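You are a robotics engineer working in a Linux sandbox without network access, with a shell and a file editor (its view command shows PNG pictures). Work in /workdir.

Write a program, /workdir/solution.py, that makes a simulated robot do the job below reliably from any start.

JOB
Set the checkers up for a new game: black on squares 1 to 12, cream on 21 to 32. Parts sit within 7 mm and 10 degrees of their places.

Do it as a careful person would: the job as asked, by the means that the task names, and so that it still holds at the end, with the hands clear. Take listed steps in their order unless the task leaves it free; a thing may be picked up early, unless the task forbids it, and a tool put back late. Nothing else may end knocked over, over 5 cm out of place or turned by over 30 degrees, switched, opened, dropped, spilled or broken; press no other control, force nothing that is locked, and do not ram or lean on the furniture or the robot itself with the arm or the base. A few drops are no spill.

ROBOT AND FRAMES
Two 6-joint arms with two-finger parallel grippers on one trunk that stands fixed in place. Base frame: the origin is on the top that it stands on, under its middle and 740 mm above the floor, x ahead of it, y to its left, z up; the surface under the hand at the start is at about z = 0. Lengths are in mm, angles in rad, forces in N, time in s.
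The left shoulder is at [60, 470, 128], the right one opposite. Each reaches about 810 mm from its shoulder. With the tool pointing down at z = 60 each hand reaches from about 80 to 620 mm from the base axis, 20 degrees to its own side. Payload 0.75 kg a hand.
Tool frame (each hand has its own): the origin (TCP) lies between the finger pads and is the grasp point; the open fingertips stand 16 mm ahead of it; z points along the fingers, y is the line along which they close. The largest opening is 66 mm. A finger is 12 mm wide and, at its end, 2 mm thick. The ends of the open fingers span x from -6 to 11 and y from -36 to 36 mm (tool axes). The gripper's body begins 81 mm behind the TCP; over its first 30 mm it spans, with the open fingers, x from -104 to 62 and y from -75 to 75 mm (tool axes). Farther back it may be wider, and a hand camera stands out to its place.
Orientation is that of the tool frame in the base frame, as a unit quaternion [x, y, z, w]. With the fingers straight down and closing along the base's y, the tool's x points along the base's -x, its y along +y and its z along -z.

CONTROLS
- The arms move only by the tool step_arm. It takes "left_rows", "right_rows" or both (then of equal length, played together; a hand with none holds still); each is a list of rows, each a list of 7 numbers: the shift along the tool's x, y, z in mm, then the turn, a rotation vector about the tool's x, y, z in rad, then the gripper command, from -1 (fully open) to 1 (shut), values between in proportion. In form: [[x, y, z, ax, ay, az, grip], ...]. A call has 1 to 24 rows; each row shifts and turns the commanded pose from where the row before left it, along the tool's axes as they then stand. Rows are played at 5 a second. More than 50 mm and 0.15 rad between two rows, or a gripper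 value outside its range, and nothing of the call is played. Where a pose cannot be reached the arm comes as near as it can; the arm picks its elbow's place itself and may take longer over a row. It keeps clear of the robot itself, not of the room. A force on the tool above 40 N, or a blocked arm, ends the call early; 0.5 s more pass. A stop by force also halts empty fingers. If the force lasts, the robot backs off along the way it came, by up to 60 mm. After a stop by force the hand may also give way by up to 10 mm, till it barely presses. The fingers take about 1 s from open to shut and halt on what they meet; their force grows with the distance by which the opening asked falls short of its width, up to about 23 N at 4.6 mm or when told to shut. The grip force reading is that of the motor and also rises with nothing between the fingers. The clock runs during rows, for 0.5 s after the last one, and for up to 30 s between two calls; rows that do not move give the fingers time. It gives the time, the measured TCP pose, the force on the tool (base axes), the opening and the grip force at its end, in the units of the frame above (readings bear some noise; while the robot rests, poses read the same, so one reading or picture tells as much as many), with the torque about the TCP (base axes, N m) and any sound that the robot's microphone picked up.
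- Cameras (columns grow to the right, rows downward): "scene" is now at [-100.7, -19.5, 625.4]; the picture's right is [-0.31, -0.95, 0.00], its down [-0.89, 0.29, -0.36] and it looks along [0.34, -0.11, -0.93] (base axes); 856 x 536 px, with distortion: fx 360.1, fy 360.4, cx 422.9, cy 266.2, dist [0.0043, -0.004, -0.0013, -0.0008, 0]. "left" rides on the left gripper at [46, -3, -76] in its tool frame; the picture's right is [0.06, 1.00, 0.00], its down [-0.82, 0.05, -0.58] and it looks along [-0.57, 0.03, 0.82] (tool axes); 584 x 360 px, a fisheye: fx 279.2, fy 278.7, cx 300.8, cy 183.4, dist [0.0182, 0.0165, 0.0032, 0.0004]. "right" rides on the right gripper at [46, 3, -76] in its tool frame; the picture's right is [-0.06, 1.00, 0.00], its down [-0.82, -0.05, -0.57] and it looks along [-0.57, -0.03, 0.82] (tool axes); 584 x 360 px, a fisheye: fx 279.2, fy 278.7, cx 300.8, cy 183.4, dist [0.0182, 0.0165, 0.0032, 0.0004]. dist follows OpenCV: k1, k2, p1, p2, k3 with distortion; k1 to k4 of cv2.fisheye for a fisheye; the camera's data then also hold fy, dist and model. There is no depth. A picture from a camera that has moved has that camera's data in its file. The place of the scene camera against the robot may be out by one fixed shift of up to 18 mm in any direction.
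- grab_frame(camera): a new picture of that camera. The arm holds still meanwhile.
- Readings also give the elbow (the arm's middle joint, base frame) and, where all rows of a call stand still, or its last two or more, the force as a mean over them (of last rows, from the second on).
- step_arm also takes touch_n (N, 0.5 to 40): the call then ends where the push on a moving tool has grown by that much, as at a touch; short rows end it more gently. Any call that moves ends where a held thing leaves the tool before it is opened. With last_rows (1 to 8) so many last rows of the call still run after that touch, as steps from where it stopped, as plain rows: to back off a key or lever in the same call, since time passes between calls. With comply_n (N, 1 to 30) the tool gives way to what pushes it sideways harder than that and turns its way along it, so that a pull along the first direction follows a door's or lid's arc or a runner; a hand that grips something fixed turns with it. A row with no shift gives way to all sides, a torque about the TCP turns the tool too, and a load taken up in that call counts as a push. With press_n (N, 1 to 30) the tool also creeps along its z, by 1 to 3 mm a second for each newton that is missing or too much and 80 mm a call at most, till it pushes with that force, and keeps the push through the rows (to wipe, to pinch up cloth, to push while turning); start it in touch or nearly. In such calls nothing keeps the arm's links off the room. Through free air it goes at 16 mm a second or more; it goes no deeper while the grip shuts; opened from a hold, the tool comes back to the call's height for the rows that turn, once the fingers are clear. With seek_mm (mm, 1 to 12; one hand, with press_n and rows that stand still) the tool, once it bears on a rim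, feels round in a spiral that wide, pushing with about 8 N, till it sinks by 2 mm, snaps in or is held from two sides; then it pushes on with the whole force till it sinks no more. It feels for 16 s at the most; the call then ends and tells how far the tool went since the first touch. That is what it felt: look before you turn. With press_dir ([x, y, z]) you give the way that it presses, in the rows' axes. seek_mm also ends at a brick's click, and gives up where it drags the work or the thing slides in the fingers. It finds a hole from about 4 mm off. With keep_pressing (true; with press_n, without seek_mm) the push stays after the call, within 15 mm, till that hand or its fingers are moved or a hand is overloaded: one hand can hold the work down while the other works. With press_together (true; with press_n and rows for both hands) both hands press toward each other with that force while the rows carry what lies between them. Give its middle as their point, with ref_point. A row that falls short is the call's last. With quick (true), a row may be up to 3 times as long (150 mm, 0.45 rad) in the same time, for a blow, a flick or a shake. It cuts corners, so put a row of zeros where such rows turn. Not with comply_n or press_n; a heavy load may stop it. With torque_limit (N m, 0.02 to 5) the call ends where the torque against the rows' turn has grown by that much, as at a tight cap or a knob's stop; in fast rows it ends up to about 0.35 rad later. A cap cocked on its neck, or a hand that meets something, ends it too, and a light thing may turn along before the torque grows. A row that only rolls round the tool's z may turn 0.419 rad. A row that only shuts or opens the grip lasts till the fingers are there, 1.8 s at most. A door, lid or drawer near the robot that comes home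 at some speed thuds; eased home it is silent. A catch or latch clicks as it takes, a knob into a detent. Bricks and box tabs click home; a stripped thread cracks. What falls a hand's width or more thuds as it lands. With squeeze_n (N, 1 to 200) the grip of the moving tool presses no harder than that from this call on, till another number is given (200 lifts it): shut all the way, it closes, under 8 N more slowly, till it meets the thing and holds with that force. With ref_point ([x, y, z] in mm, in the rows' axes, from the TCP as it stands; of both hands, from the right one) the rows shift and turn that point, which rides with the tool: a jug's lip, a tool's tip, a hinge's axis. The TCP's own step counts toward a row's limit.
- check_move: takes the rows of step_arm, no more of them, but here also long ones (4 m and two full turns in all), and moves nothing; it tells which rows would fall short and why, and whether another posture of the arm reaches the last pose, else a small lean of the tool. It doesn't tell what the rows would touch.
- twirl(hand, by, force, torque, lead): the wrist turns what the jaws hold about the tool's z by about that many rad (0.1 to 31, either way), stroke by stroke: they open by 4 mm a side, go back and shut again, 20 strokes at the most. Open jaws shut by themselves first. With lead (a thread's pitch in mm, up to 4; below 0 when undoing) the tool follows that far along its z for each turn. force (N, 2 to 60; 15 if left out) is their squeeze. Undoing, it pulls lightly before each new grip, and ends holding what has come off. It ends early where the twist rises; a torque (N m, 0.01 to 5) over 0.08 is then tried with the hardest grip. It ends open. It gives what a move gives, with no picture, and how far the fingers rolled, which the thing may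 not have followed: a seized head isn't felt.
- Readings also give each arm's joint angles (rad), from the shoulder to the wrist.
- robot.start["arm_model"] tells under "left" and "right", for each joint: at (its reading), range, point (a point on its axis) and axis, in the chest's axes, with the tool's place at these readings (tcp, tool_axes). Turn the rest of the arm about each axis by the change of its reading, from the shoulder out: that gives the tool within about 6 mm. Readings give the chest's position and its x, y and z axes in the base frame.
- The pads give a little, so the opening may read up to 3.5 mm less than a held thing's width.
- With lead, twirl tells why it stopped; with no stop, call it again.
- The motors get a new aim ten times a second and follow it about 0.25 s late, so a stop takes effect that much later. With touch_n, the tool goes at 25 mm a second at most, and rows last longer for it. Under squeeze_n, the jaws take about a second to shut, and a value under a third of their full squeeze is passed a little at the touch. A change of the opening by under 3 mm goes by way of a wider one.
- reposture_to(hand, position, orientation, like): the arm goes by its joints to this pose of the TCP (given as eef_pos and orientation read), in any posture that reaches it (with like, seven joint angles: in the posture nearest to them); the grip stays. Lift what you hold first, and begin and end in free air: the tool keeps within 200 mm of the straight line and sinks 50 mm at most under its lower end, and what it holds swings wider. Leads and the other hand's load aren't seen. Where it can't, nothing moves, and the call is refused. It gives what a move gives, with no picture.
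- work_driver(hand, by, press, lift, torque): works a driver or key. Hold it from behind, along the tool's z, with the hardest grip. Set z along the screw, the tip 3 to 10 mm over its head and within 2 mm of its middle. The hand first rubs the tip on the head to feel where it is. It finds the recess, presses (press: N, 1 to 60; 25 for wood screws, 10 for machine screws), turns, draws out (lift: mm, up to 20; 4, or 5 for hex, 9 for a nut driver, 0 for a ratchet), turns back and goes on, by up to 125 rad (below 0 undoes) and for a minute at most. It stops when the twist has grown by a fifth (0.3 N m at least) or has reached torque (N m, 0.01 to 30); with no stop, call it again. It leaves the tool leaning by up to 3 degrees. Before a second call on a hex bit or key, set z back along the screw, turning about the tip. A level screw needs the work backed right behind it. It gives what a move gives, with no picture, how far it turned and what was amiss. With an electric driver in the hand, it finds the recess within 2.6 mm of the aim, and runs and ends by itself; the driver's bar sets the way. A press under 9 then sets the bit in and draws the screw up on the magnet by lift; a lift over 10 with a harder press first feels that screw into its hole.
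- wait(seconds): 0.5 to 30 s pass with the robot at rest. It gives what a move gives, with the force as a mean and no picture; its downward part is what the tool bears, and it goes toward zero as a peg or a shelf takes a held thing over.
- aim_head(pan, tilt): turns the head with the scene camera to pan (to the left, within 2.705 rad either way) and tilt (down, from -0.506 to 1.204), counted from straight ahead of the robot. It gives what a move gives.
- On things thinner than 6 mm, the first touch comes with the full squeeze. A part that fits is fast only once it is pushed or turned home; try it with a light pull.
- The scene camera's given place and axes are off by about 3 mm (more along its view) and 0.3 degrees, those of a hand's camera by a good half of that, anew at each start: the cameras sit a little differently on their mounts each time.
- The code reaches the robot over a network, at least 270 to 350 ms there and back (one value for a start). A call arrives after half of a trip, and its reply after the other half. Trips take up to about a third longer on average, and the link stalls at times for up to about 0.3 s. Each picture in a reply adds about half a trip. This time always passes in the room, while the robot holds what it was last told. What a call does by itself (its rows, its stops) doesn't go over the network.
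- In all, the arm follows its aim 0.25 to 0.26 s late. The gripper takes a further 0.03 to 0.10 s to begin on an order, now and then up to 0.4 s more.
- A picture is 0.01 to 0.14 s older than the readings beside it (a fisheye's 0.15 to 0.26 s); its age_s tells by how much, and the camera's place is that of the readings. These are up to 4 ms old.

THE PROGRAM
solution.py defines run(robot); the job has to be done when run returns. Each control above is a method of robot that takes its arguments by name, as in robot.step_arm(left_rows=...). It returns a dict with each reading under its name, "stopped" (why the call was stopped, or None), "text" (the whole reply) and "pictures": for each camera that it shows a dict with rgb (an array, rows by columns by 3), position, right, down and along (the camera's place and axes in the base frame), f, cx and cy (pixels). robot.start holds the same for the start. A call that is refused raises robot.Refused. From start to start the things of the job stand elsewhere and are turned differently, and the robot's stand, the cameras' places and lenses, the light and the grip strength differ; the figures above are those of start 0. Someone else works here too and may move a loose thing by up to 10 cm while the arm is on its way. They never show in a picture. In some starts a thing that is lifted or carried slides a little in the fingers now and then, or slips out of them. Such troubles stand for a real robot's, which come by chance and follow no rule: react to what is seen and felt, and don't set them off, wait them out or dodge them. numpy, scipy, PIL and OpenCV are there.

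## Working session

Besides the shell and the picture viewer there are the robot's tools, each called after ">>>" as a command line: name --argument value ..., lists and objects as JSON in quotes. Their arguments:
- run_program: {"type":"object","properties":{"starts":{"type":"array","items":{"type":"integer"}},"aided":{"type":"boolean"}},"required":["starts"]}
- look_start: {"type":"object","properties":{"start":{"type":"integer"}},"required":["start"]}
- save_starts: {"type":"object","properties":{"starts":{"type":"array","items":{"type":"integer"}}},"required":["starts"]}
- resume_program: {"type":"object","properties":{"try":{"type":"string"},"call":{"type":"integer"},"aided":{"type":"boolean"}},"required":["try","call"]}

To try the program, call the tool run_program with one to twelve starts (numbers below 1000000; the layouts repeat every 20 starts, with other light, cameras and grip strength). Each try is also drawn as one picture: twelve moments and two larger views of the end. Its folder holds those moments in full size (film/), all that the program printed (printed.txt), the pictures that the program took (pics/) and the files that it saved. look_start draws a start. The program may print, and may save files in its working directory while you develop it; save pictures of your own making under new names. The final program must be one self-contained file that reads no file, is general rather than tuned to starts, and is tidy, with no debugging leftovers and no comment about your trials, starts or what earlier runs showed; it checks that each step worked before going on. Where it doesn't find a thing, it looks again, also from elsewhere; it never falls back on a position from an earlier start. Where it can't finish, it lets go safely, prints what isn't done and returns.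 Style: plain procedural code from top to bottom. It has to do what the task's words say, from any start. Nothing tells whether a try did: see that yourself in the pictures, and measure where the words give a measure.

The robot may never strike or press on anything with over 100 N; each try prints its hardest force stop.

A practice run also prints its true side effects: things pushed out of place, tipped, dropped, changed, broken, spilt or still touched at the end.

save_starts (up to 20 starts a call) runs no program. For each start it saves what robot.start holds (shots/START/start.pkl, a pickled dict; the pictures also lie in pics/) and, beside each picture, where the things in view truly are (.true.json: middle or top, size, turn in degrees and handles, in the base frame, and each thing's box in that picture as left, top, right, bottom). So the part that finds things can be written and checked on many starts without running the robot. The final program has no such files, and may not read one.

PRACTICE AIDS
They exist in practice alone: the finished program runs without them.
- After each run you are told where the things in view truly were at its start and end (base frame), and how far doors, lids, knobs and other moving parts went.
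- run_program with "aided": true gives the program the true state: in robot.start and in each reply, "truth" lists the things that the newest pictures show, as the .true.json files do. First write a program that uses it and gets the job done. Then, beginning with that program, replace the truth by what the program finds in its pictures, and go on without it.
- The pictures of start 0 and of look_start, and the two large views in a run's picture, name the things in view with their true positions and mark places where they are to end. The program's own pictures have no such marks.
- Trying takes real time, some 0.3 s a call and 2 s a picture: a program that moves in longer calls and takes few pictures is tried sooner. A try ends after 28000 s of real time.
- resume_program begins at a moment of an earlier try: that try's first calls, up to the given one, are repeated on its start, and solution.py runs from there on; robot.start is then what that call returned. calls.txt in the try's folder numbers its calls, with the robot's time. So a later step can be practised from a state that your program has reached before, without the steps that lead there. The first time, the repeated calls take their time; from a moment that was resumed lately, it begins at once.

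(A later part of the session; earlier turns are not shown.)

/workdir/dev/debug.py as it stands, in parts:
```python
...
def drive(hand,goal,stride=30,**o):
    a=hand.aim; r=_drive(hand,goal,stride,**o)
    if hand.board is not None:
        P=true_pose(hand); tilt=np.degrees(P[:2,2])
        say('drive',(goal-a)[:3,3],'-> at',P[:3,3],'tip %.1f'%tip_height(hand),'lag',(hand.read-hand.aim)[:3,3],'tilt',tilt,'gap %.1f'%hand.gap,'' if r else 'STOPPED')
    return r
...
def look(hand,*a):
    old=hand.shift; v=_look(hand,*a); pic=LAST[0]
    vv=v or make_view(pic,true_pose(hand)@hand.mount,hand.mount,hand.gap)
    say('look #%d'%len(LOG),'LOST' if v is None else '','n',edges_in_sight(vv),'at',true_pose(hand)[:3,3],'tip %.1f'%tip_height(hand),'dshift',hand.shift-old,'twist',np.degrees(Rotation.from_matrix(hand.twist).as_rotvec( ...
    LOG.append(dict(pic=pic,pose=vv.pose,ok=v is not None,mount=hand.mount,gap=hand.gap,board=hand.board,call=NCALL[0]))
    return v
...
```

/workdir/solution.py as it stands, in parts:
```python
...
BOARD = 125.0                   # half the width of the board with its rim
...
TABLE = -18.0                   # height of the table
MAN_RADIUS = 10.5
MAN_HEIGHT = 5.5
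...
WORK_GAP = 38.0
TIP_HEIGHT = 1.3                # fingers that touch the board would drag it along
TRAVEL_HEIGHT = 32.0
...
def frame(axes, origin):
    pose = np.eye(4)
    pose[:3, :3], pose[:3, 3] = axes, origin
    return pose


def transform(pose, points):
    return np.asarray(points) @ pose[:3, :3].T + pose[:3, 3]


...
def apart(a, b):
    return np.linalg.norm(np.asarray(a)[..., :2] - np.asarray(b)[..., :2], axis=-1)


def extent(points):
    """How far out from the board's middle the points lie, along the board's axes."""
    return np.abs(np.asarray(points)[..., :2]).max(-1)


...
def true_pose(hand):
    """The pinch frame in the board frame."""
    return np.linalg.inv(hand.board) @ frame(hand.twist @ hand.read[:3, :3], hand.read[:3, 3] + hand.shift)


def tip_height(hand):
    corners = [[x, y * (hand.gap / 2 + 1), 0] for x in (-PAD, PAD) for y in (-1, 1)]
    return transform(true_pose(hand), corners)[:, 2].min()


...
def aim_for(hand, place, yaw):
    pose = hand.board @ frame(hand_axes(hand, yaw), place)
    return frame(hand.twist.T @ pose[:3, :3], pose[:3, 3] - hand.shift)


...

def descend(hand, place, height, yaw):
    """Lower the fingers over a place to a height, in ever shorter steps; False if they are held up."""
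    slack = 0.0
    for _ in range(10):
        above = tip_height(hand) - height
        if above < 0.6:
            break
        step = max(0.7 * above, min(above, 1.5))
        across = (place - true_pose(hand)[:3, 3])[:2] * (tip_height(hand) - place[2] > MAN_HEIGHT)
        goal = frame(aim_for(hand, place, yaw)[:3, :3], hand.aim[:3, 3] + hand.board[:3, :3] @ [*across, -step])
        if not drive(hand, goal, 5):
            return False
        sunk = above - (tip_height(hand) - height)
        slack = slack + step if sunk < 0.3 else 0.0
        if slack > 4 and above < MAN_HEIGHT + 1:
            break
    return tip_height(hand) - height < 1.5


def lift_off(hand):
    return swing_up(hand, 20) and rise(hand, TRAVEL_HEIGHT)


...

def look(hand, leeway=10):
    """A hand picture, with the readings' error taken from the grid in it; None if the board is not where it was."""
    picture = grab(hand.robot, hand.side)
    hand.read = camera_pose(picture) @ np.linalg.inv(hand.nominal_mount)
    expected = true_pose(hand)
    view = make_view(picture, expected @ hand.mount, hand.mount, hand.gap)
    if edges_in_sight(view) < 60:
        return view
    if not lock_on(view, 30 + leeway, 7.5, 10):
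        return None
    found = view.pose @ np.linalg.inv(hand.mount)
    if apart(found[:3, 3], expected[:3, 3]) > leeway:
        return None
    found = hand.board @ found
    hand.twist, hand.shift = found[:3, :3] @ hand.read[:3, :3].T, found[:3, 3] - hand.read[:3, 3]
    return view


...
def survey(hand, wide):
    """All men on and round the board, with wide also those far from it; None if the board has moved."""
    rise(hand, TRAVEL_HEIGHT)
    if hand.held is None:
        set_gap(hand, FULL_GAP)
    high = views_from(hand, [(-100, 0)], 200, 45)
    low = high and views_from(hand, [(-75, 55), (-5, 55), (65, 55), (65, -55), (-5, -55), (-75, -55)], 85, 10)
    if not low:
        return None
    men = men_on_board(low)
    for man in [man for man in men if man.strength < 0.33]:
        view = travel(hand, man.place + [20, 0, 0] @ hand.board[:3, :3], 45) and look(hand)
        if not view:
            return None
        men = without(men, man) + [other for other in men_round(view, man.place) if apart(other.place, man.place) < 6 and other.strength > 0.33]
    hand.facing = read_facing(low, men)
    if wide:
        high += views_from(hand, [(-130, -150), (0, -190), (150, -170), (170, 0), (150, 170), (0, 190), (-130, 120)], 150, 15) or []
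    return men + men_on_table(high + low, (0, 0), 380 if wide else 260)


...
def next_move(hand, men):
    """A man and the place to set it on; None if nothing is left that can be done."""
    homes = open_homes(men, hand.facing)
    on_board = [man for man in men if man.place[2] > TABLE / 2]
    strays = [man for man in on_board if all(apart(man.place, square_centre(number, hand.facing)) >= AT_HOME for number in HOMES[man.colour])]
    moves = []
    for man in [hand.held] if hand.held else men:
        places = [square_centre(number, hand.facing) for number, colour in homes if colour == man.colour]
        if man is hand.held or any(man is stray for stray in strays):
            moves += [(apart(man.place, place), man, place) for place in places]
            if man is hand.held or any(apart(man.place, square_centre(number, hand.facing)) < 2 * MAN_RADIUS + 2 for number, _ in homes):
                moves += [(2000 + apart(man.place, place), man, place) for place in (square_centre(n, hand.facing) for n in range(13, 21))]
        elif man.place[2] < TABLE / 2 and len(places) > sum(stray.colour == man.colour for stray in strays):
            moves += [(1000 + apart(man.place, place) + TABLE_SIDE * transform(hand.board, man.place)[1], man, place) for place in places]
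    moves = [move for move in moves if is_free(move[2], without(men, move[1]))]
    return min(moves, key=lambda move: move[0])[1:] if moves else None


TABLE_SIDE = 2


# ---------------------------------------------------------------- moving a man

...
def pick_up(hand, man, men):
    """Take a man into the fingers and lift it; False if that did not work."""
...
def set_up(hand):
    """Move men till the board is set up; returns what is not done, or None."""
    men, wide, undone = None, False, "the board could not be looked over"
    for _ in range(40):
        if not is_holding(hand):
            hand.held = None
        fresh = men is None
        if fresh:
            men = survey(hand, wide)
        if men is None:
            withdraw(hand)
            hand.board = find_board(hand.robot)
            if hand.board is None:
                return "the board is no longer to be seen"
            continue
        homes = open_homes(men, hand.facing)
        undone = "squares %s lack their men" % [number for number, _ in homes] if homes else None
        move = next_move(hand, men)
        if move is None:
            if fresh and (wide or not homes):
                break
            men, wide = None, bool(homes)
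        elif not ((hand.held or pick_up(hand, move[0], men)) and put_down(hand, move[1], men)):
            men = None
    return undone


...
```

View /workdir/runs/012_start3/film.png

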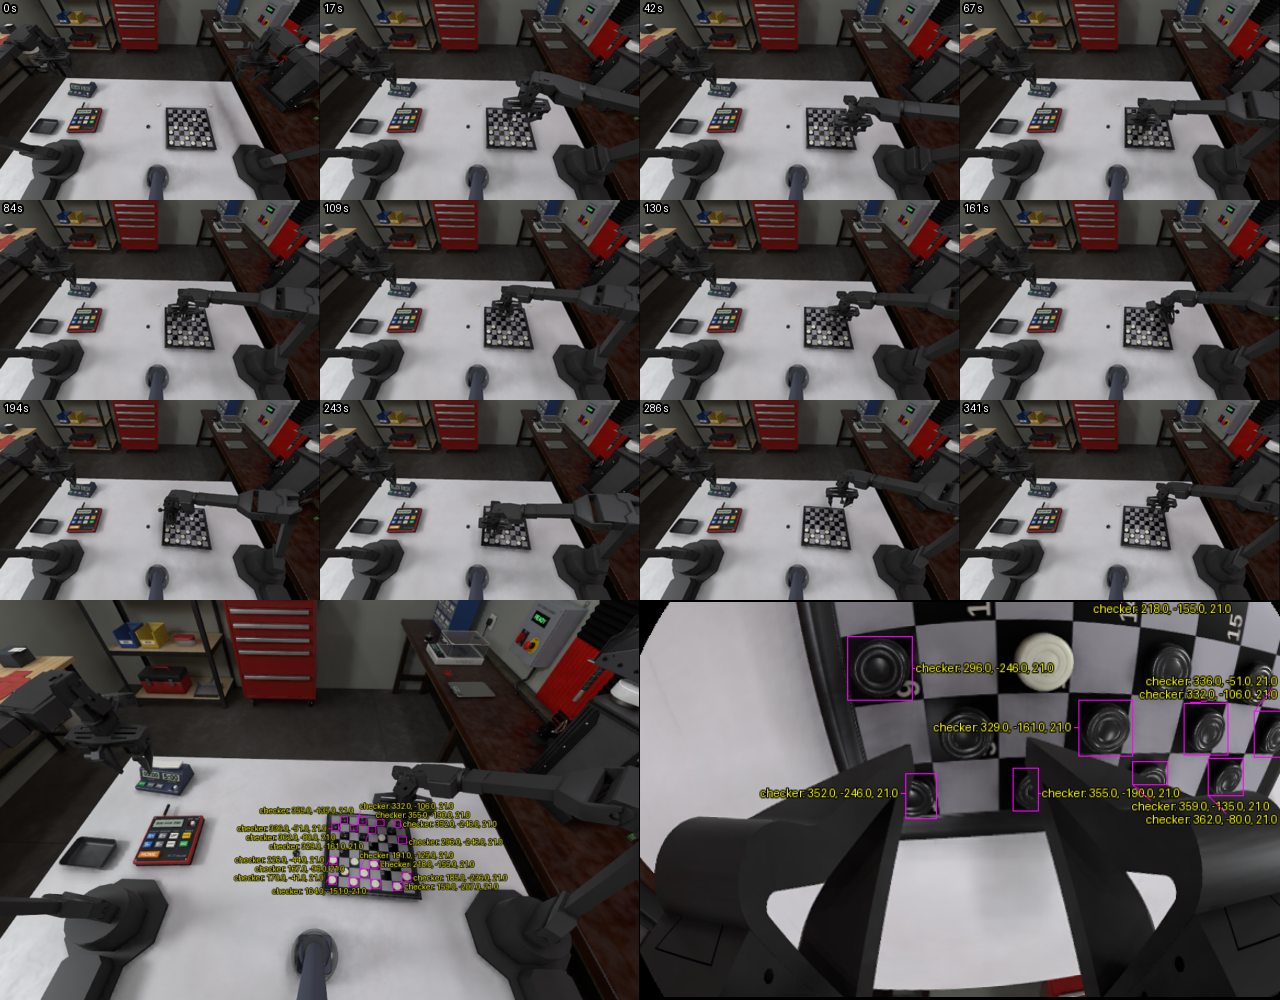

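```bash
cd /workdir && python - <<'EOF'
s=open('dev/main.py').read()
s=s.replace("TIP_HEIGHT = 1.3                # fingers that touch the board would drag it along","TIP_HEIGHT = 2.8                # the fingers hold a man by its upper half and stay off the board")
old=s[s.index("def descend("):s.index("def lift_off(")]
new='''def descend(hand, place, height, yaw):
    """Lower the fingers over a place to a height, in ever shorter steps; False if they are held up."""
    for _ in range(12):
        above = tip_height(hand) - height
        if above < 0.6 or hand.read[2, 3] - hand.aim[2, 3] > 7:
            break
        step = max(0.7 * above, min(above, 1.5))
        across = (place - true_pose(hand)[:3, 3])[:2] * (tip_height(hand) - place[2] > MAN_HEIGHT)
        goal = frame(aim_for(hand, place, yaw)[:3, :3], hand.aim[:3, 3] + hand.board[:3, :3] @ [*across, -step])
        if not drive(hand, goal, 5):
            return False
    return tip_height(hand) - height < 1


'''
s=s.replace(old,new)
s=s.replace("def look(hand, leeway=10):","def look(hand, leeway=14):")
s=s.replace("(65, -55), (-5, -55), (-75, -55)], 85, 10)","(65, -55), (-5, -55), (-75, -55)], 85, 14)")
s=s.replace("moves += [(1000 + apart(man.place, place) + TABLE_SIDE * transform(hand.board, man.place)[1], man, place) for place in places]",
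"moves += [(1000 + apart(man.place, place) + 50 * max(0, BOARD + MAN_RADIUS + 10 - extent(man.place)), man, place) for place in places]")
s=s.replace("TABLE_SIDE = 2\n\n\n","")
s=s.replace("""        elif not ((hand.held or pick_up(""","""        elif move[0].place[2] < TABLE / 2 and not (fresh or hand.held):
            men = None
        elif not ((hand.held or pick_up(""")
open('dev/main.py','w').write(s)
EOF
grep -n "TABLE_SIDE" dev/main.py
cat > dev/sum.py <<'EOF'
import sys,glob,re
import numpy as np
for d in sorted(sum([glob.glob('runs/'+a+'*') for a in sys.argv[1:]],[])):
    try: T=open(d+'/trace.txt').read().split('\n')
    except Exception as e: print(d,e); continue
    print('==',d,open(d+'/printed.txt').read().strip().replace('\n',' | ')[-300:])
    kicks=[];tip=None;errs=[];tgt=None;last=None
    for t in T:
        m=re.search(r'drive \[0\. 0\. 0\.\].*tip (-?[\d.]+).*gap (1\d|2[0-2])\.',t)
        if m: tip=float(m.group(1))
        m=re.search(r'dshift \[([^\]]*)\]',t)
        if m:
            v=[float(x) for x in m.group(1).split()]
            if tip is not None: kicks.append('%.1f:%.0f'%(tip,np.hypot(*v[:2]))); tip=None
            elif max(map(abs,v))>5 and ' n 3' not in t: print('  ',t[:150])
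        m=re.search(r'> put_down +\[([^\]]*)\]',t)
        if m: tgt=[float(x) for x in m.group(1).split()]
        m=re.search(r'as_expected.*\] \[([^\]]*)\] = ',t)
        if m: last=[float(x) for x in m.group(1).split()]
        if '< put_down  = True' in t: errs.append('%.1f'%np.hypot(last[0]-tgt[0],last[1]-tgt[1]))
        if re.search(r'LOST|= False|!!|= None',t) and 'changed by as much' not in t and 'next_move' not in t: print('  ',t[:170])
    print('   kicks',' '.join(kicks),'| err',' '.join(errs))
EOF
cat dev/main.py dev/debug.py > solution.py
```

```text
(no output)
```

>>> run_program --starts '[20,21,22,24,26,29]'

```text
start 20: the program ran to its end; ended at 450 s after 354 calls; force stops 0; side effects: none; picture: runs/015_start20/film.png
truly, at the start (base frame, mm): checker middle [351.0, -262.0, 21.0], turned 4.0 degrees; checker middle [351.0, -206.0, 21.0], turned -68.0 degrees; checker middle [352.0, -151.0, 21.0], turned -33.0 degrees; checker middle [351.0, -95.0, 21.0], turned -170.0 degrees; checker middle [323.0, -178.0, 21.0], turned -28.0 degrees; checker middle [323.0, -123.0, 21.0], turned 18.0 degrees; checker middle [324.0, -68.0, 21.0], turned 91.0 degrees; checker middle [156.0, -234.0, 21.0], turned 104.0 degrees; checker middle [157.0, -178.0, 21.0], turned -132.0 degrees; checker middle [158.0, -123.0, 21.0], turned -86.0 degrees; checker middle [158.0, -68.0, 21.0], turned -5.0 degrees; checker middle [184.0, -262.0, 21.0], turned -61.0 degrees; checker middle [184.0, -151.0, 21.0], turned -107.0 degrees; checker middle [212.0, -178.0, 21.0], turned -17.0 degrees; checker middle [214.0, -68.0, 21.0], turned -79.0 degrees; checker middle [270.0, -234.0, 21.0], turned -128.0 degrees
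truly, at the end (base frame, mm): checker middle [346.0, -273.0, 21.0], turned 5.0 degrees; checker middle [345.0, -218.0, 21.0], turned -67.0 degrees; checker middle [346.0, -163.0, 21.0], turned -32.0 degrees; checker middle [345.0, -107.0, 21.0], turned -170.0 degrees; checker middle [318.0, -190.0, 21.0], turned -27.0 degrees; checker middle [317.0, -135.0, 21.0], turned 18.0 degrees; checker middle [317.0, -80.0, 21.0], turned 92.0 degrees; checker middle [151.0, -247.0, 21.0], turned 104.0 degrees; checker middle [152.0, -192.0, 21.0], turned -131.0 degrees; checker middle [152.0, -136.0, 21.0], turned -85.0 degrees; checker middle [151.0, -81.0, 21.0], turned -5.0 degrees; checker middle [178.0, -274.0, 21.0], turned -61.0 degrees; checker middle [178.0, -164.0, 21.0], turned -106.0 degrees; checker middle [207.0, -191.0, 21.0], turned -16.0 degrees; checker middle [207.0, -80.0, 21.0], turned -79.0 degrees; checker middle [292.0, -276.0, 21.0], turned -38.0 degrees
The checkers are set up.
calls 354 surveys 3 picks 9 fails 0 cpu 27

start 21: the program ran to its end; ended at 499 s after 393 calls; force stops 0; side effects: none; picture: runs/015_start21/film.png
truly, at the start (base frame, mm): checker middle [351.0, -262.0, 21.0], turned 4.0 degrees; checker middle [351.0, -206.0, 21.0], turned -68.0 degrees; checker middle [351.0, -151.0, 21.0], turned -33.0 degrees; checker middle [351.0, -95.0, 21.0], turned -170.0 degrees; checker middle [323.0, -179.0, 21.0], turned -28.0 degrees; checker middle [323.0, -123.0, 21.0], turned 18.0 degrees; checker middle [324.0, -68.0, 21.0], turned 91.0 degrees; checker middle [156.0, -234.0, 21.0], turned 104.0 degrees; checker middle [157.0, -179.0, 21.0], turned -132.0 degrees; checker middle [158.0, -123.0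, 21.0], turned -86.0 degrees; checker middle [158.0, -68.0, 21.0], turned -5.0 degrees; checker middle [184.0, -262.0, 21.0], turned -61.0 degrees; checker middle [184.0, -151.0, 21.0], turned -107.0 degrees; checker middle [212.0, -179.0, 21.0], turned -17.0 degrees; checker middle [214.0, -68.0, 21.0], turned -79.0 degrees; checker middle [270.0, -234.0, 21.0], turned -128.0 degrees
truly, at the end (base frame, mm): checker middle [344.0, -252.0, 21.0], turned 5.0 degrees; checker middle [344.0, -197.0, 21.0], turned -67.0 degrees; checker middle [344.0, -142.0, 21.0], turned -32.0 degrees; checker middle [344.0, -86.0, 21.0], turned -170.0 degrees; checker middle [316.0, -169.0, 21.0], turned -27.0 degrees; checker middle [316.0, -114.0, 21.0], turned 18.0 degrees; checker middle [316.0, -59.0, 21.0], turned 92.0 degrees; checker middle [149.0, -226.0, 21.0], turned 104.0 degrees; checker middle [150.0, -170.0, 21.0], turned -131.0 degrees; checker middle [151.0, -115.0, 21.0], turned -85.0 degrees; checker middle [150.0, -59.0, 21.0], turned -5.0 degrees; checker middle [177.0, -253.0, 21.0], turned -61.0 degrees; checker middle [176.0, -142.0, 21.0], turned -106.0 degrees; checker middle [205.0, -170.0, 21.0], turned -16.0 degrees; checker middle [206.0, -59.0, 21.0], turned -79.0 degrees; checker middle [288.0, -256.0, 21.0], turned -35.0 degrees
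The checkers are set up.
calls 393 surveys 4 picks 10 fails 1 cpu 41

start 22: the program ran to its end; ended at 2223 s after 1733 calls; force stops 0; side effects: none; picture: runs/015_start22/film.png
truly, at the start (base frame, mm): checker middle [401.0, -262.0, 21.0], turned 4.0 degrees; checker middle [401.0, -206.0, 21.0], turned -68.0 degrees; checker middle [401.0, -151.0, 21.0], turned -33.0 degrees; checker middle [401.0, -96.0, 21.0], turned -170.0 degrees; checker middle [373.0, -179.0, 21.0], turned -28.0 degrees; checker middle [373.0, -123.0, 21.0], turned 18.0 degrees; checker middle [374.0, -68.0, 21.0], turned 91.0 degrees; checker middle [206.0, -234.0, 21.0], turned 104.0 degrees; checker middle [207.0, -179.0, 21.0], turned -132.0 degrees; checker middle [208.0, -123.0, 21.0], turned -86.0 degrees; checker middle [208.0, -68.0, 21.0], turned -5.0 degrees; checker middle [234.0, -262.0, 21.0], turned -61.0 degrees; checker middle [234.0, -151.0, 21.0], turned -107.0 degrees; checker middle [262.0, -179.0, 21.0], turned -17.0 degrees; checker middle [264.0, -68.0, 21.0], turned -79.0 degrees; checker middle [320.0, -234.0, 21.0], turned -128.0 degrees
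truly, at the end (base frame, mm): checker middle [398.0, -268.0, 21.0], turned 4.0 degrees; checker middle [398.0, -212.0, 21.0], turned -68.0 degrees; checker middle [400.0, -157.0, 21.0], turned -33.0 degrees; checker middle [400.0, -101.0, 21.0], turned -171.0 degrees; checker middle [371.0, -184.0, 21.0], turned -28.0 degrees; checker middle [372.0, -129.0, 21.0], turned 17.0 degrees; checker middle [373.0, -73.0, 21.0], turned 91.0 degrees; checker middle [204.0, -238.0, 21.0], turned 103.0 degrees; checker middle [206.0, -182.0, 21.0], turned -132.0 degrees; checker middle [207.0, -127.0, 21.0], turned -86.0 degrees; checker middle [207.0, -71.0, 21.0], turned -6.0 degrees; checker middle [231.0, -266.0, 21.0], turned -62.0 degrees; checker middle [232.0, -155.0, 21.0], turned -107.0 degrees; checker middle [260.0, -183.0, 21.0], turned -17.0 degrees; checker middle [263.0, -72.0, 21.0], turned -80.0 degrees; checker middle [342.0, -269.0, 21.0], turned -39.0 degrees
Not done: squares [12] lack their men.
calls 1733 surveys 33 picks 38 fails 32 cpu 712

start 24: the program ran to its end; ended at 449 s after 359 calls; force stops 0; side effects: none; picture: runs/015_start24/film.png
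truly, at the start (base frame, mm): checker middle [351.0, -262.0, 21.0], turned 4.0 degrees; checker middle [351.0, -206.0, 21.0], turned -68.0 degrees; checker middle [352.0, -151.0, 21.0], turned -33.0 degrees; checker middle [351.0, -95.0, 21.0], turned -170.0 degrees; checker middle [323.0, -178.0, 21.0], turned -28.0 degrees; checker middle [323.0, -123.0, 21.0], turned 18.0 degrees; checker middle [324.0, -68.0, 21.0], turned 91.0 degrees; checker middle [156.0, -234.0, 21.0], turned 104.0 degrees; checker middle [157.0, -178.0, 21.0], turned -132.0 degrees; checker middle [158.0, -123.0, 21.0], turned -86.0 degrees; checker middle [158.0, -68.0, 21.0], turned -5.0 degrees; checker middle [184.0, -262.0, 21.0], turned -61.0 degrees; checker middle [184.0, -151.0, 21.0], turned -107.0 degrees; checker middle [212.0, -178.0, 21.0], turned -17.0 degrees; checker middle [214.0, -68.0, 21.0], turned -79.0 degrees; checker middle [270.0, -234.0, 21.0], turned -128.0 degrees
truly, at the end (base frame, mm): checker middle [348.0, -288.0, 21.0], turned 4.0 degrees; checker middle [347.0, -232.0, 21.0], turned -68.0 degrees; checker middle [348.0, -177.0, 21.0], turned -33.0 degrees; checker middle [347.0, -121.0, 21.0], turned -170.0 degrees; checker middle [320.0, -205.0, 21.0], turned -27.0 degrees; checker middle [319.0, -149.0, 21.0], turned 18.0 degrees; checker middle [320.0, -94.0, 21.0], turned 91.0 degrees; checker middle [153.0, -261.0, 21.0], turned 104.0 degrees; checker middle [154.0, -205.0, 21.0], turned -132.0 degrees; checker middle [154.0, -150.0, 21.0], turned -85.0 degrees; checker middle [154.0, -94.0, 21.0], turned -5.0 degrees; checker middle [180.0, -288.0, 21.0], turned -61.0 degrees; checker middle [180.0, -177.0, 21.0], turned -107.0 degrees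; checker middle [209.0, -205.0, 21.0], turned -17.0 degrees; checker middle [210.0, -94.0, 21.0], turned -79.0 degrees; checker middle [292.0, -290.0, 21.0], turned -38.0 degrees
The checkers are set up.
calls 359 surveys 3 picks 9 fails 0 cpu 30

start 26: the program ran to its end; ended at 447 s after 357 calls; force stops 0; side effects: none; picture: runs/015_start26/film.png
truly, at the start (base frame, mm): checker middle [351.0, -262.0, 21.0], turned 4.0 degrees; checker middle [351.0, -206.0, 21.0], turned -68.0 degrees; checker middle [351.0, -151.0, 21.0], turned -33.0 degrees; checker middle [351.0, -95.0, 21.0], turned -170.0 degrees; checker middle [323.0, -179.0, 21.0], turned -28.0 degrees; checker middle [323.0, -123.0, 21.0], turned 18.0 degrees; checker middle [324.0, -68.0, 21.0], turned 91.0 degrees; checker middle [156.0, -234.0, 21.0], turned 104.0 degrees; checker middle [157.0, -179.0, 21.0], turned -132.0 degrees; checker middle [158.0, -123.0, 21.0], turned -86.0 degrees; checker middle [158.0, -68.0, 21.0], turned -5.0 degrees; checker middle [184.0, -262.0, 21.0], turned -61.0 degrees; checker middle [184.0, -151.0, 21.0], turned -107.0 degrees; checker middle [212.0, -179.0, 21.0], turned -17.0 degrees; checker middle [214.0, -68.0, 21.0], turned -79.0 degrees; checker middle [270.0, -234.0, 21.0], turned -128.0 degrees
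truly, at the end (base frame, mm): checker middle [339.0, -282.0, 21.0], turned 3.0 degrees; checker middle [340.0, -227.0, 21.0], turned -69.0 degrees; checker middle [342.0, -172.0, 21.0], turned -34.0 degrees; checker middle [342.0, -116.0, 21.0], turned -171.0 degrees; checker middle [313.0, -199.0, 21.0], turned -28.0 degrees; checker middle [314.0, -144.0, 21.0], turned 17.0 degrees; checker middle [315.0, -88.0, 21.0], turned 90.0 degrees; checker middle [145.0, -252.0, 21.0], turned 103.0 degrees; checker middle [147.0, -196.0, 21.0], turned -133.0 degrees; checker middle [148.0, -141.0, 21.0], turned -86.0 degrees; checker middle [149.0, -86.0, 21.0], turned -6.0 degrees; checker middle [172.0, -280.0, 21.0], turned -62.0 degrees; checker middle [174.0, -169.0, 21.0], turned -108.0 degrees; checker middle [202.0, -197.0, 21.0], turned -18.0 degrees; checker middle [205.0, -87.0, 21.0], turned -80.0 degrees; checker middle [284.0, -284.0, 21.0], turned -39.0 degrees
The checkers are set up.
calls 357 surveys 3 picks 9 fails 0 cpu 37

start 29: the program ran to its end; ended at 472 s after 356 calls; force stops 0; side effects: none; picture: runs/015_start29/film.png
truly, at the start (base frame, mm): checker middle [351.0, -262.0, 21.0], turned 4.0 degrees; checker middle [351.0, -206.0, 21.0], turned -68.0 degrees; checker middle [351.0, -151.0, 21.0], turned -33.0 degrees; checker middle [351.0, -95.0, 21.0], turned -170.0 degrees; checker middle [323.0, -179.0, 21.0], turned -28.0 degrees; checker middle [323.0, -123.0, 21.0], turned 18.0 degrees; checker middle [324.0, -68.0, 21.0], turned 91.0 degrees; checker middle [156.0, -234.0, 21.0], turned 104.0 degrees; checker middle [157.0, -179.0, 21.0], turned -132.0 degrees; checker middle [158.0, -123.0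, 21.0], turned -86.0 degrees; checker middle [158.0, -68.0, 21.0], turned -5.0 degrees; checker middle [184.0, -262.0, 21.0], turned -61.0 degrees; checker middle [184.0, -151.0, 21.0], turned -107.0 degrees; checker middle [212.0, -179.0, 21.0], turned -17.0 degrees; checker middle [214.0, -68.0, 21.0], turned -79.0 degrees; checker middle [270.0, -234.0, 21.0], turned -128.0 degrees
truly, at the end (base frame, mm): checker middle [354.0, -252.0, 21.0], turned 6.0 degrees; checker middle [352.0, -197.0, 21.0], turned -66.0 degrees; checker middle [351.0, -141.0, 21.0], turned -31.0 degrees; checker middle [349.0, -86.0, 21.0], turned -168.0 degrees; checker middle [324.0, -170.0, 21.0], turned -26.0 degrees; checker middle [322.0, -114.0, 21.0], turned 20.0 degrees; checker middle [321.0, -59.0, 21.0], turned 93.0 degrees; checker middle [158.0, -230.0, 21.0], turned 106.0 degrees; checker middle [158.0, -175.0, 21.0], turned -130.0 degrees; checker middle [157.0, -119.0, 21.0], turned -84.0 degrees; checker middle [155.0, -64.0, 21.0], turned -4.0 degrees; checker middle [187.0, -257.0, 21.0], turned -60.0 degrees; checker middle [183.0, -146.0, 21.0], turned -105.0 degrees; checker middle [213.0, -173.0, 21.0], turned -15.0 degrees; checker middle [211.0, -62.0, 21.0], turned -77.0 degrees; checker middle [297.0, -257.0, 21.0], turned -35.0 degrees
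The checkers are set up.
calls 356 surveys 3 picks 9 fails 0 cpu 41
```

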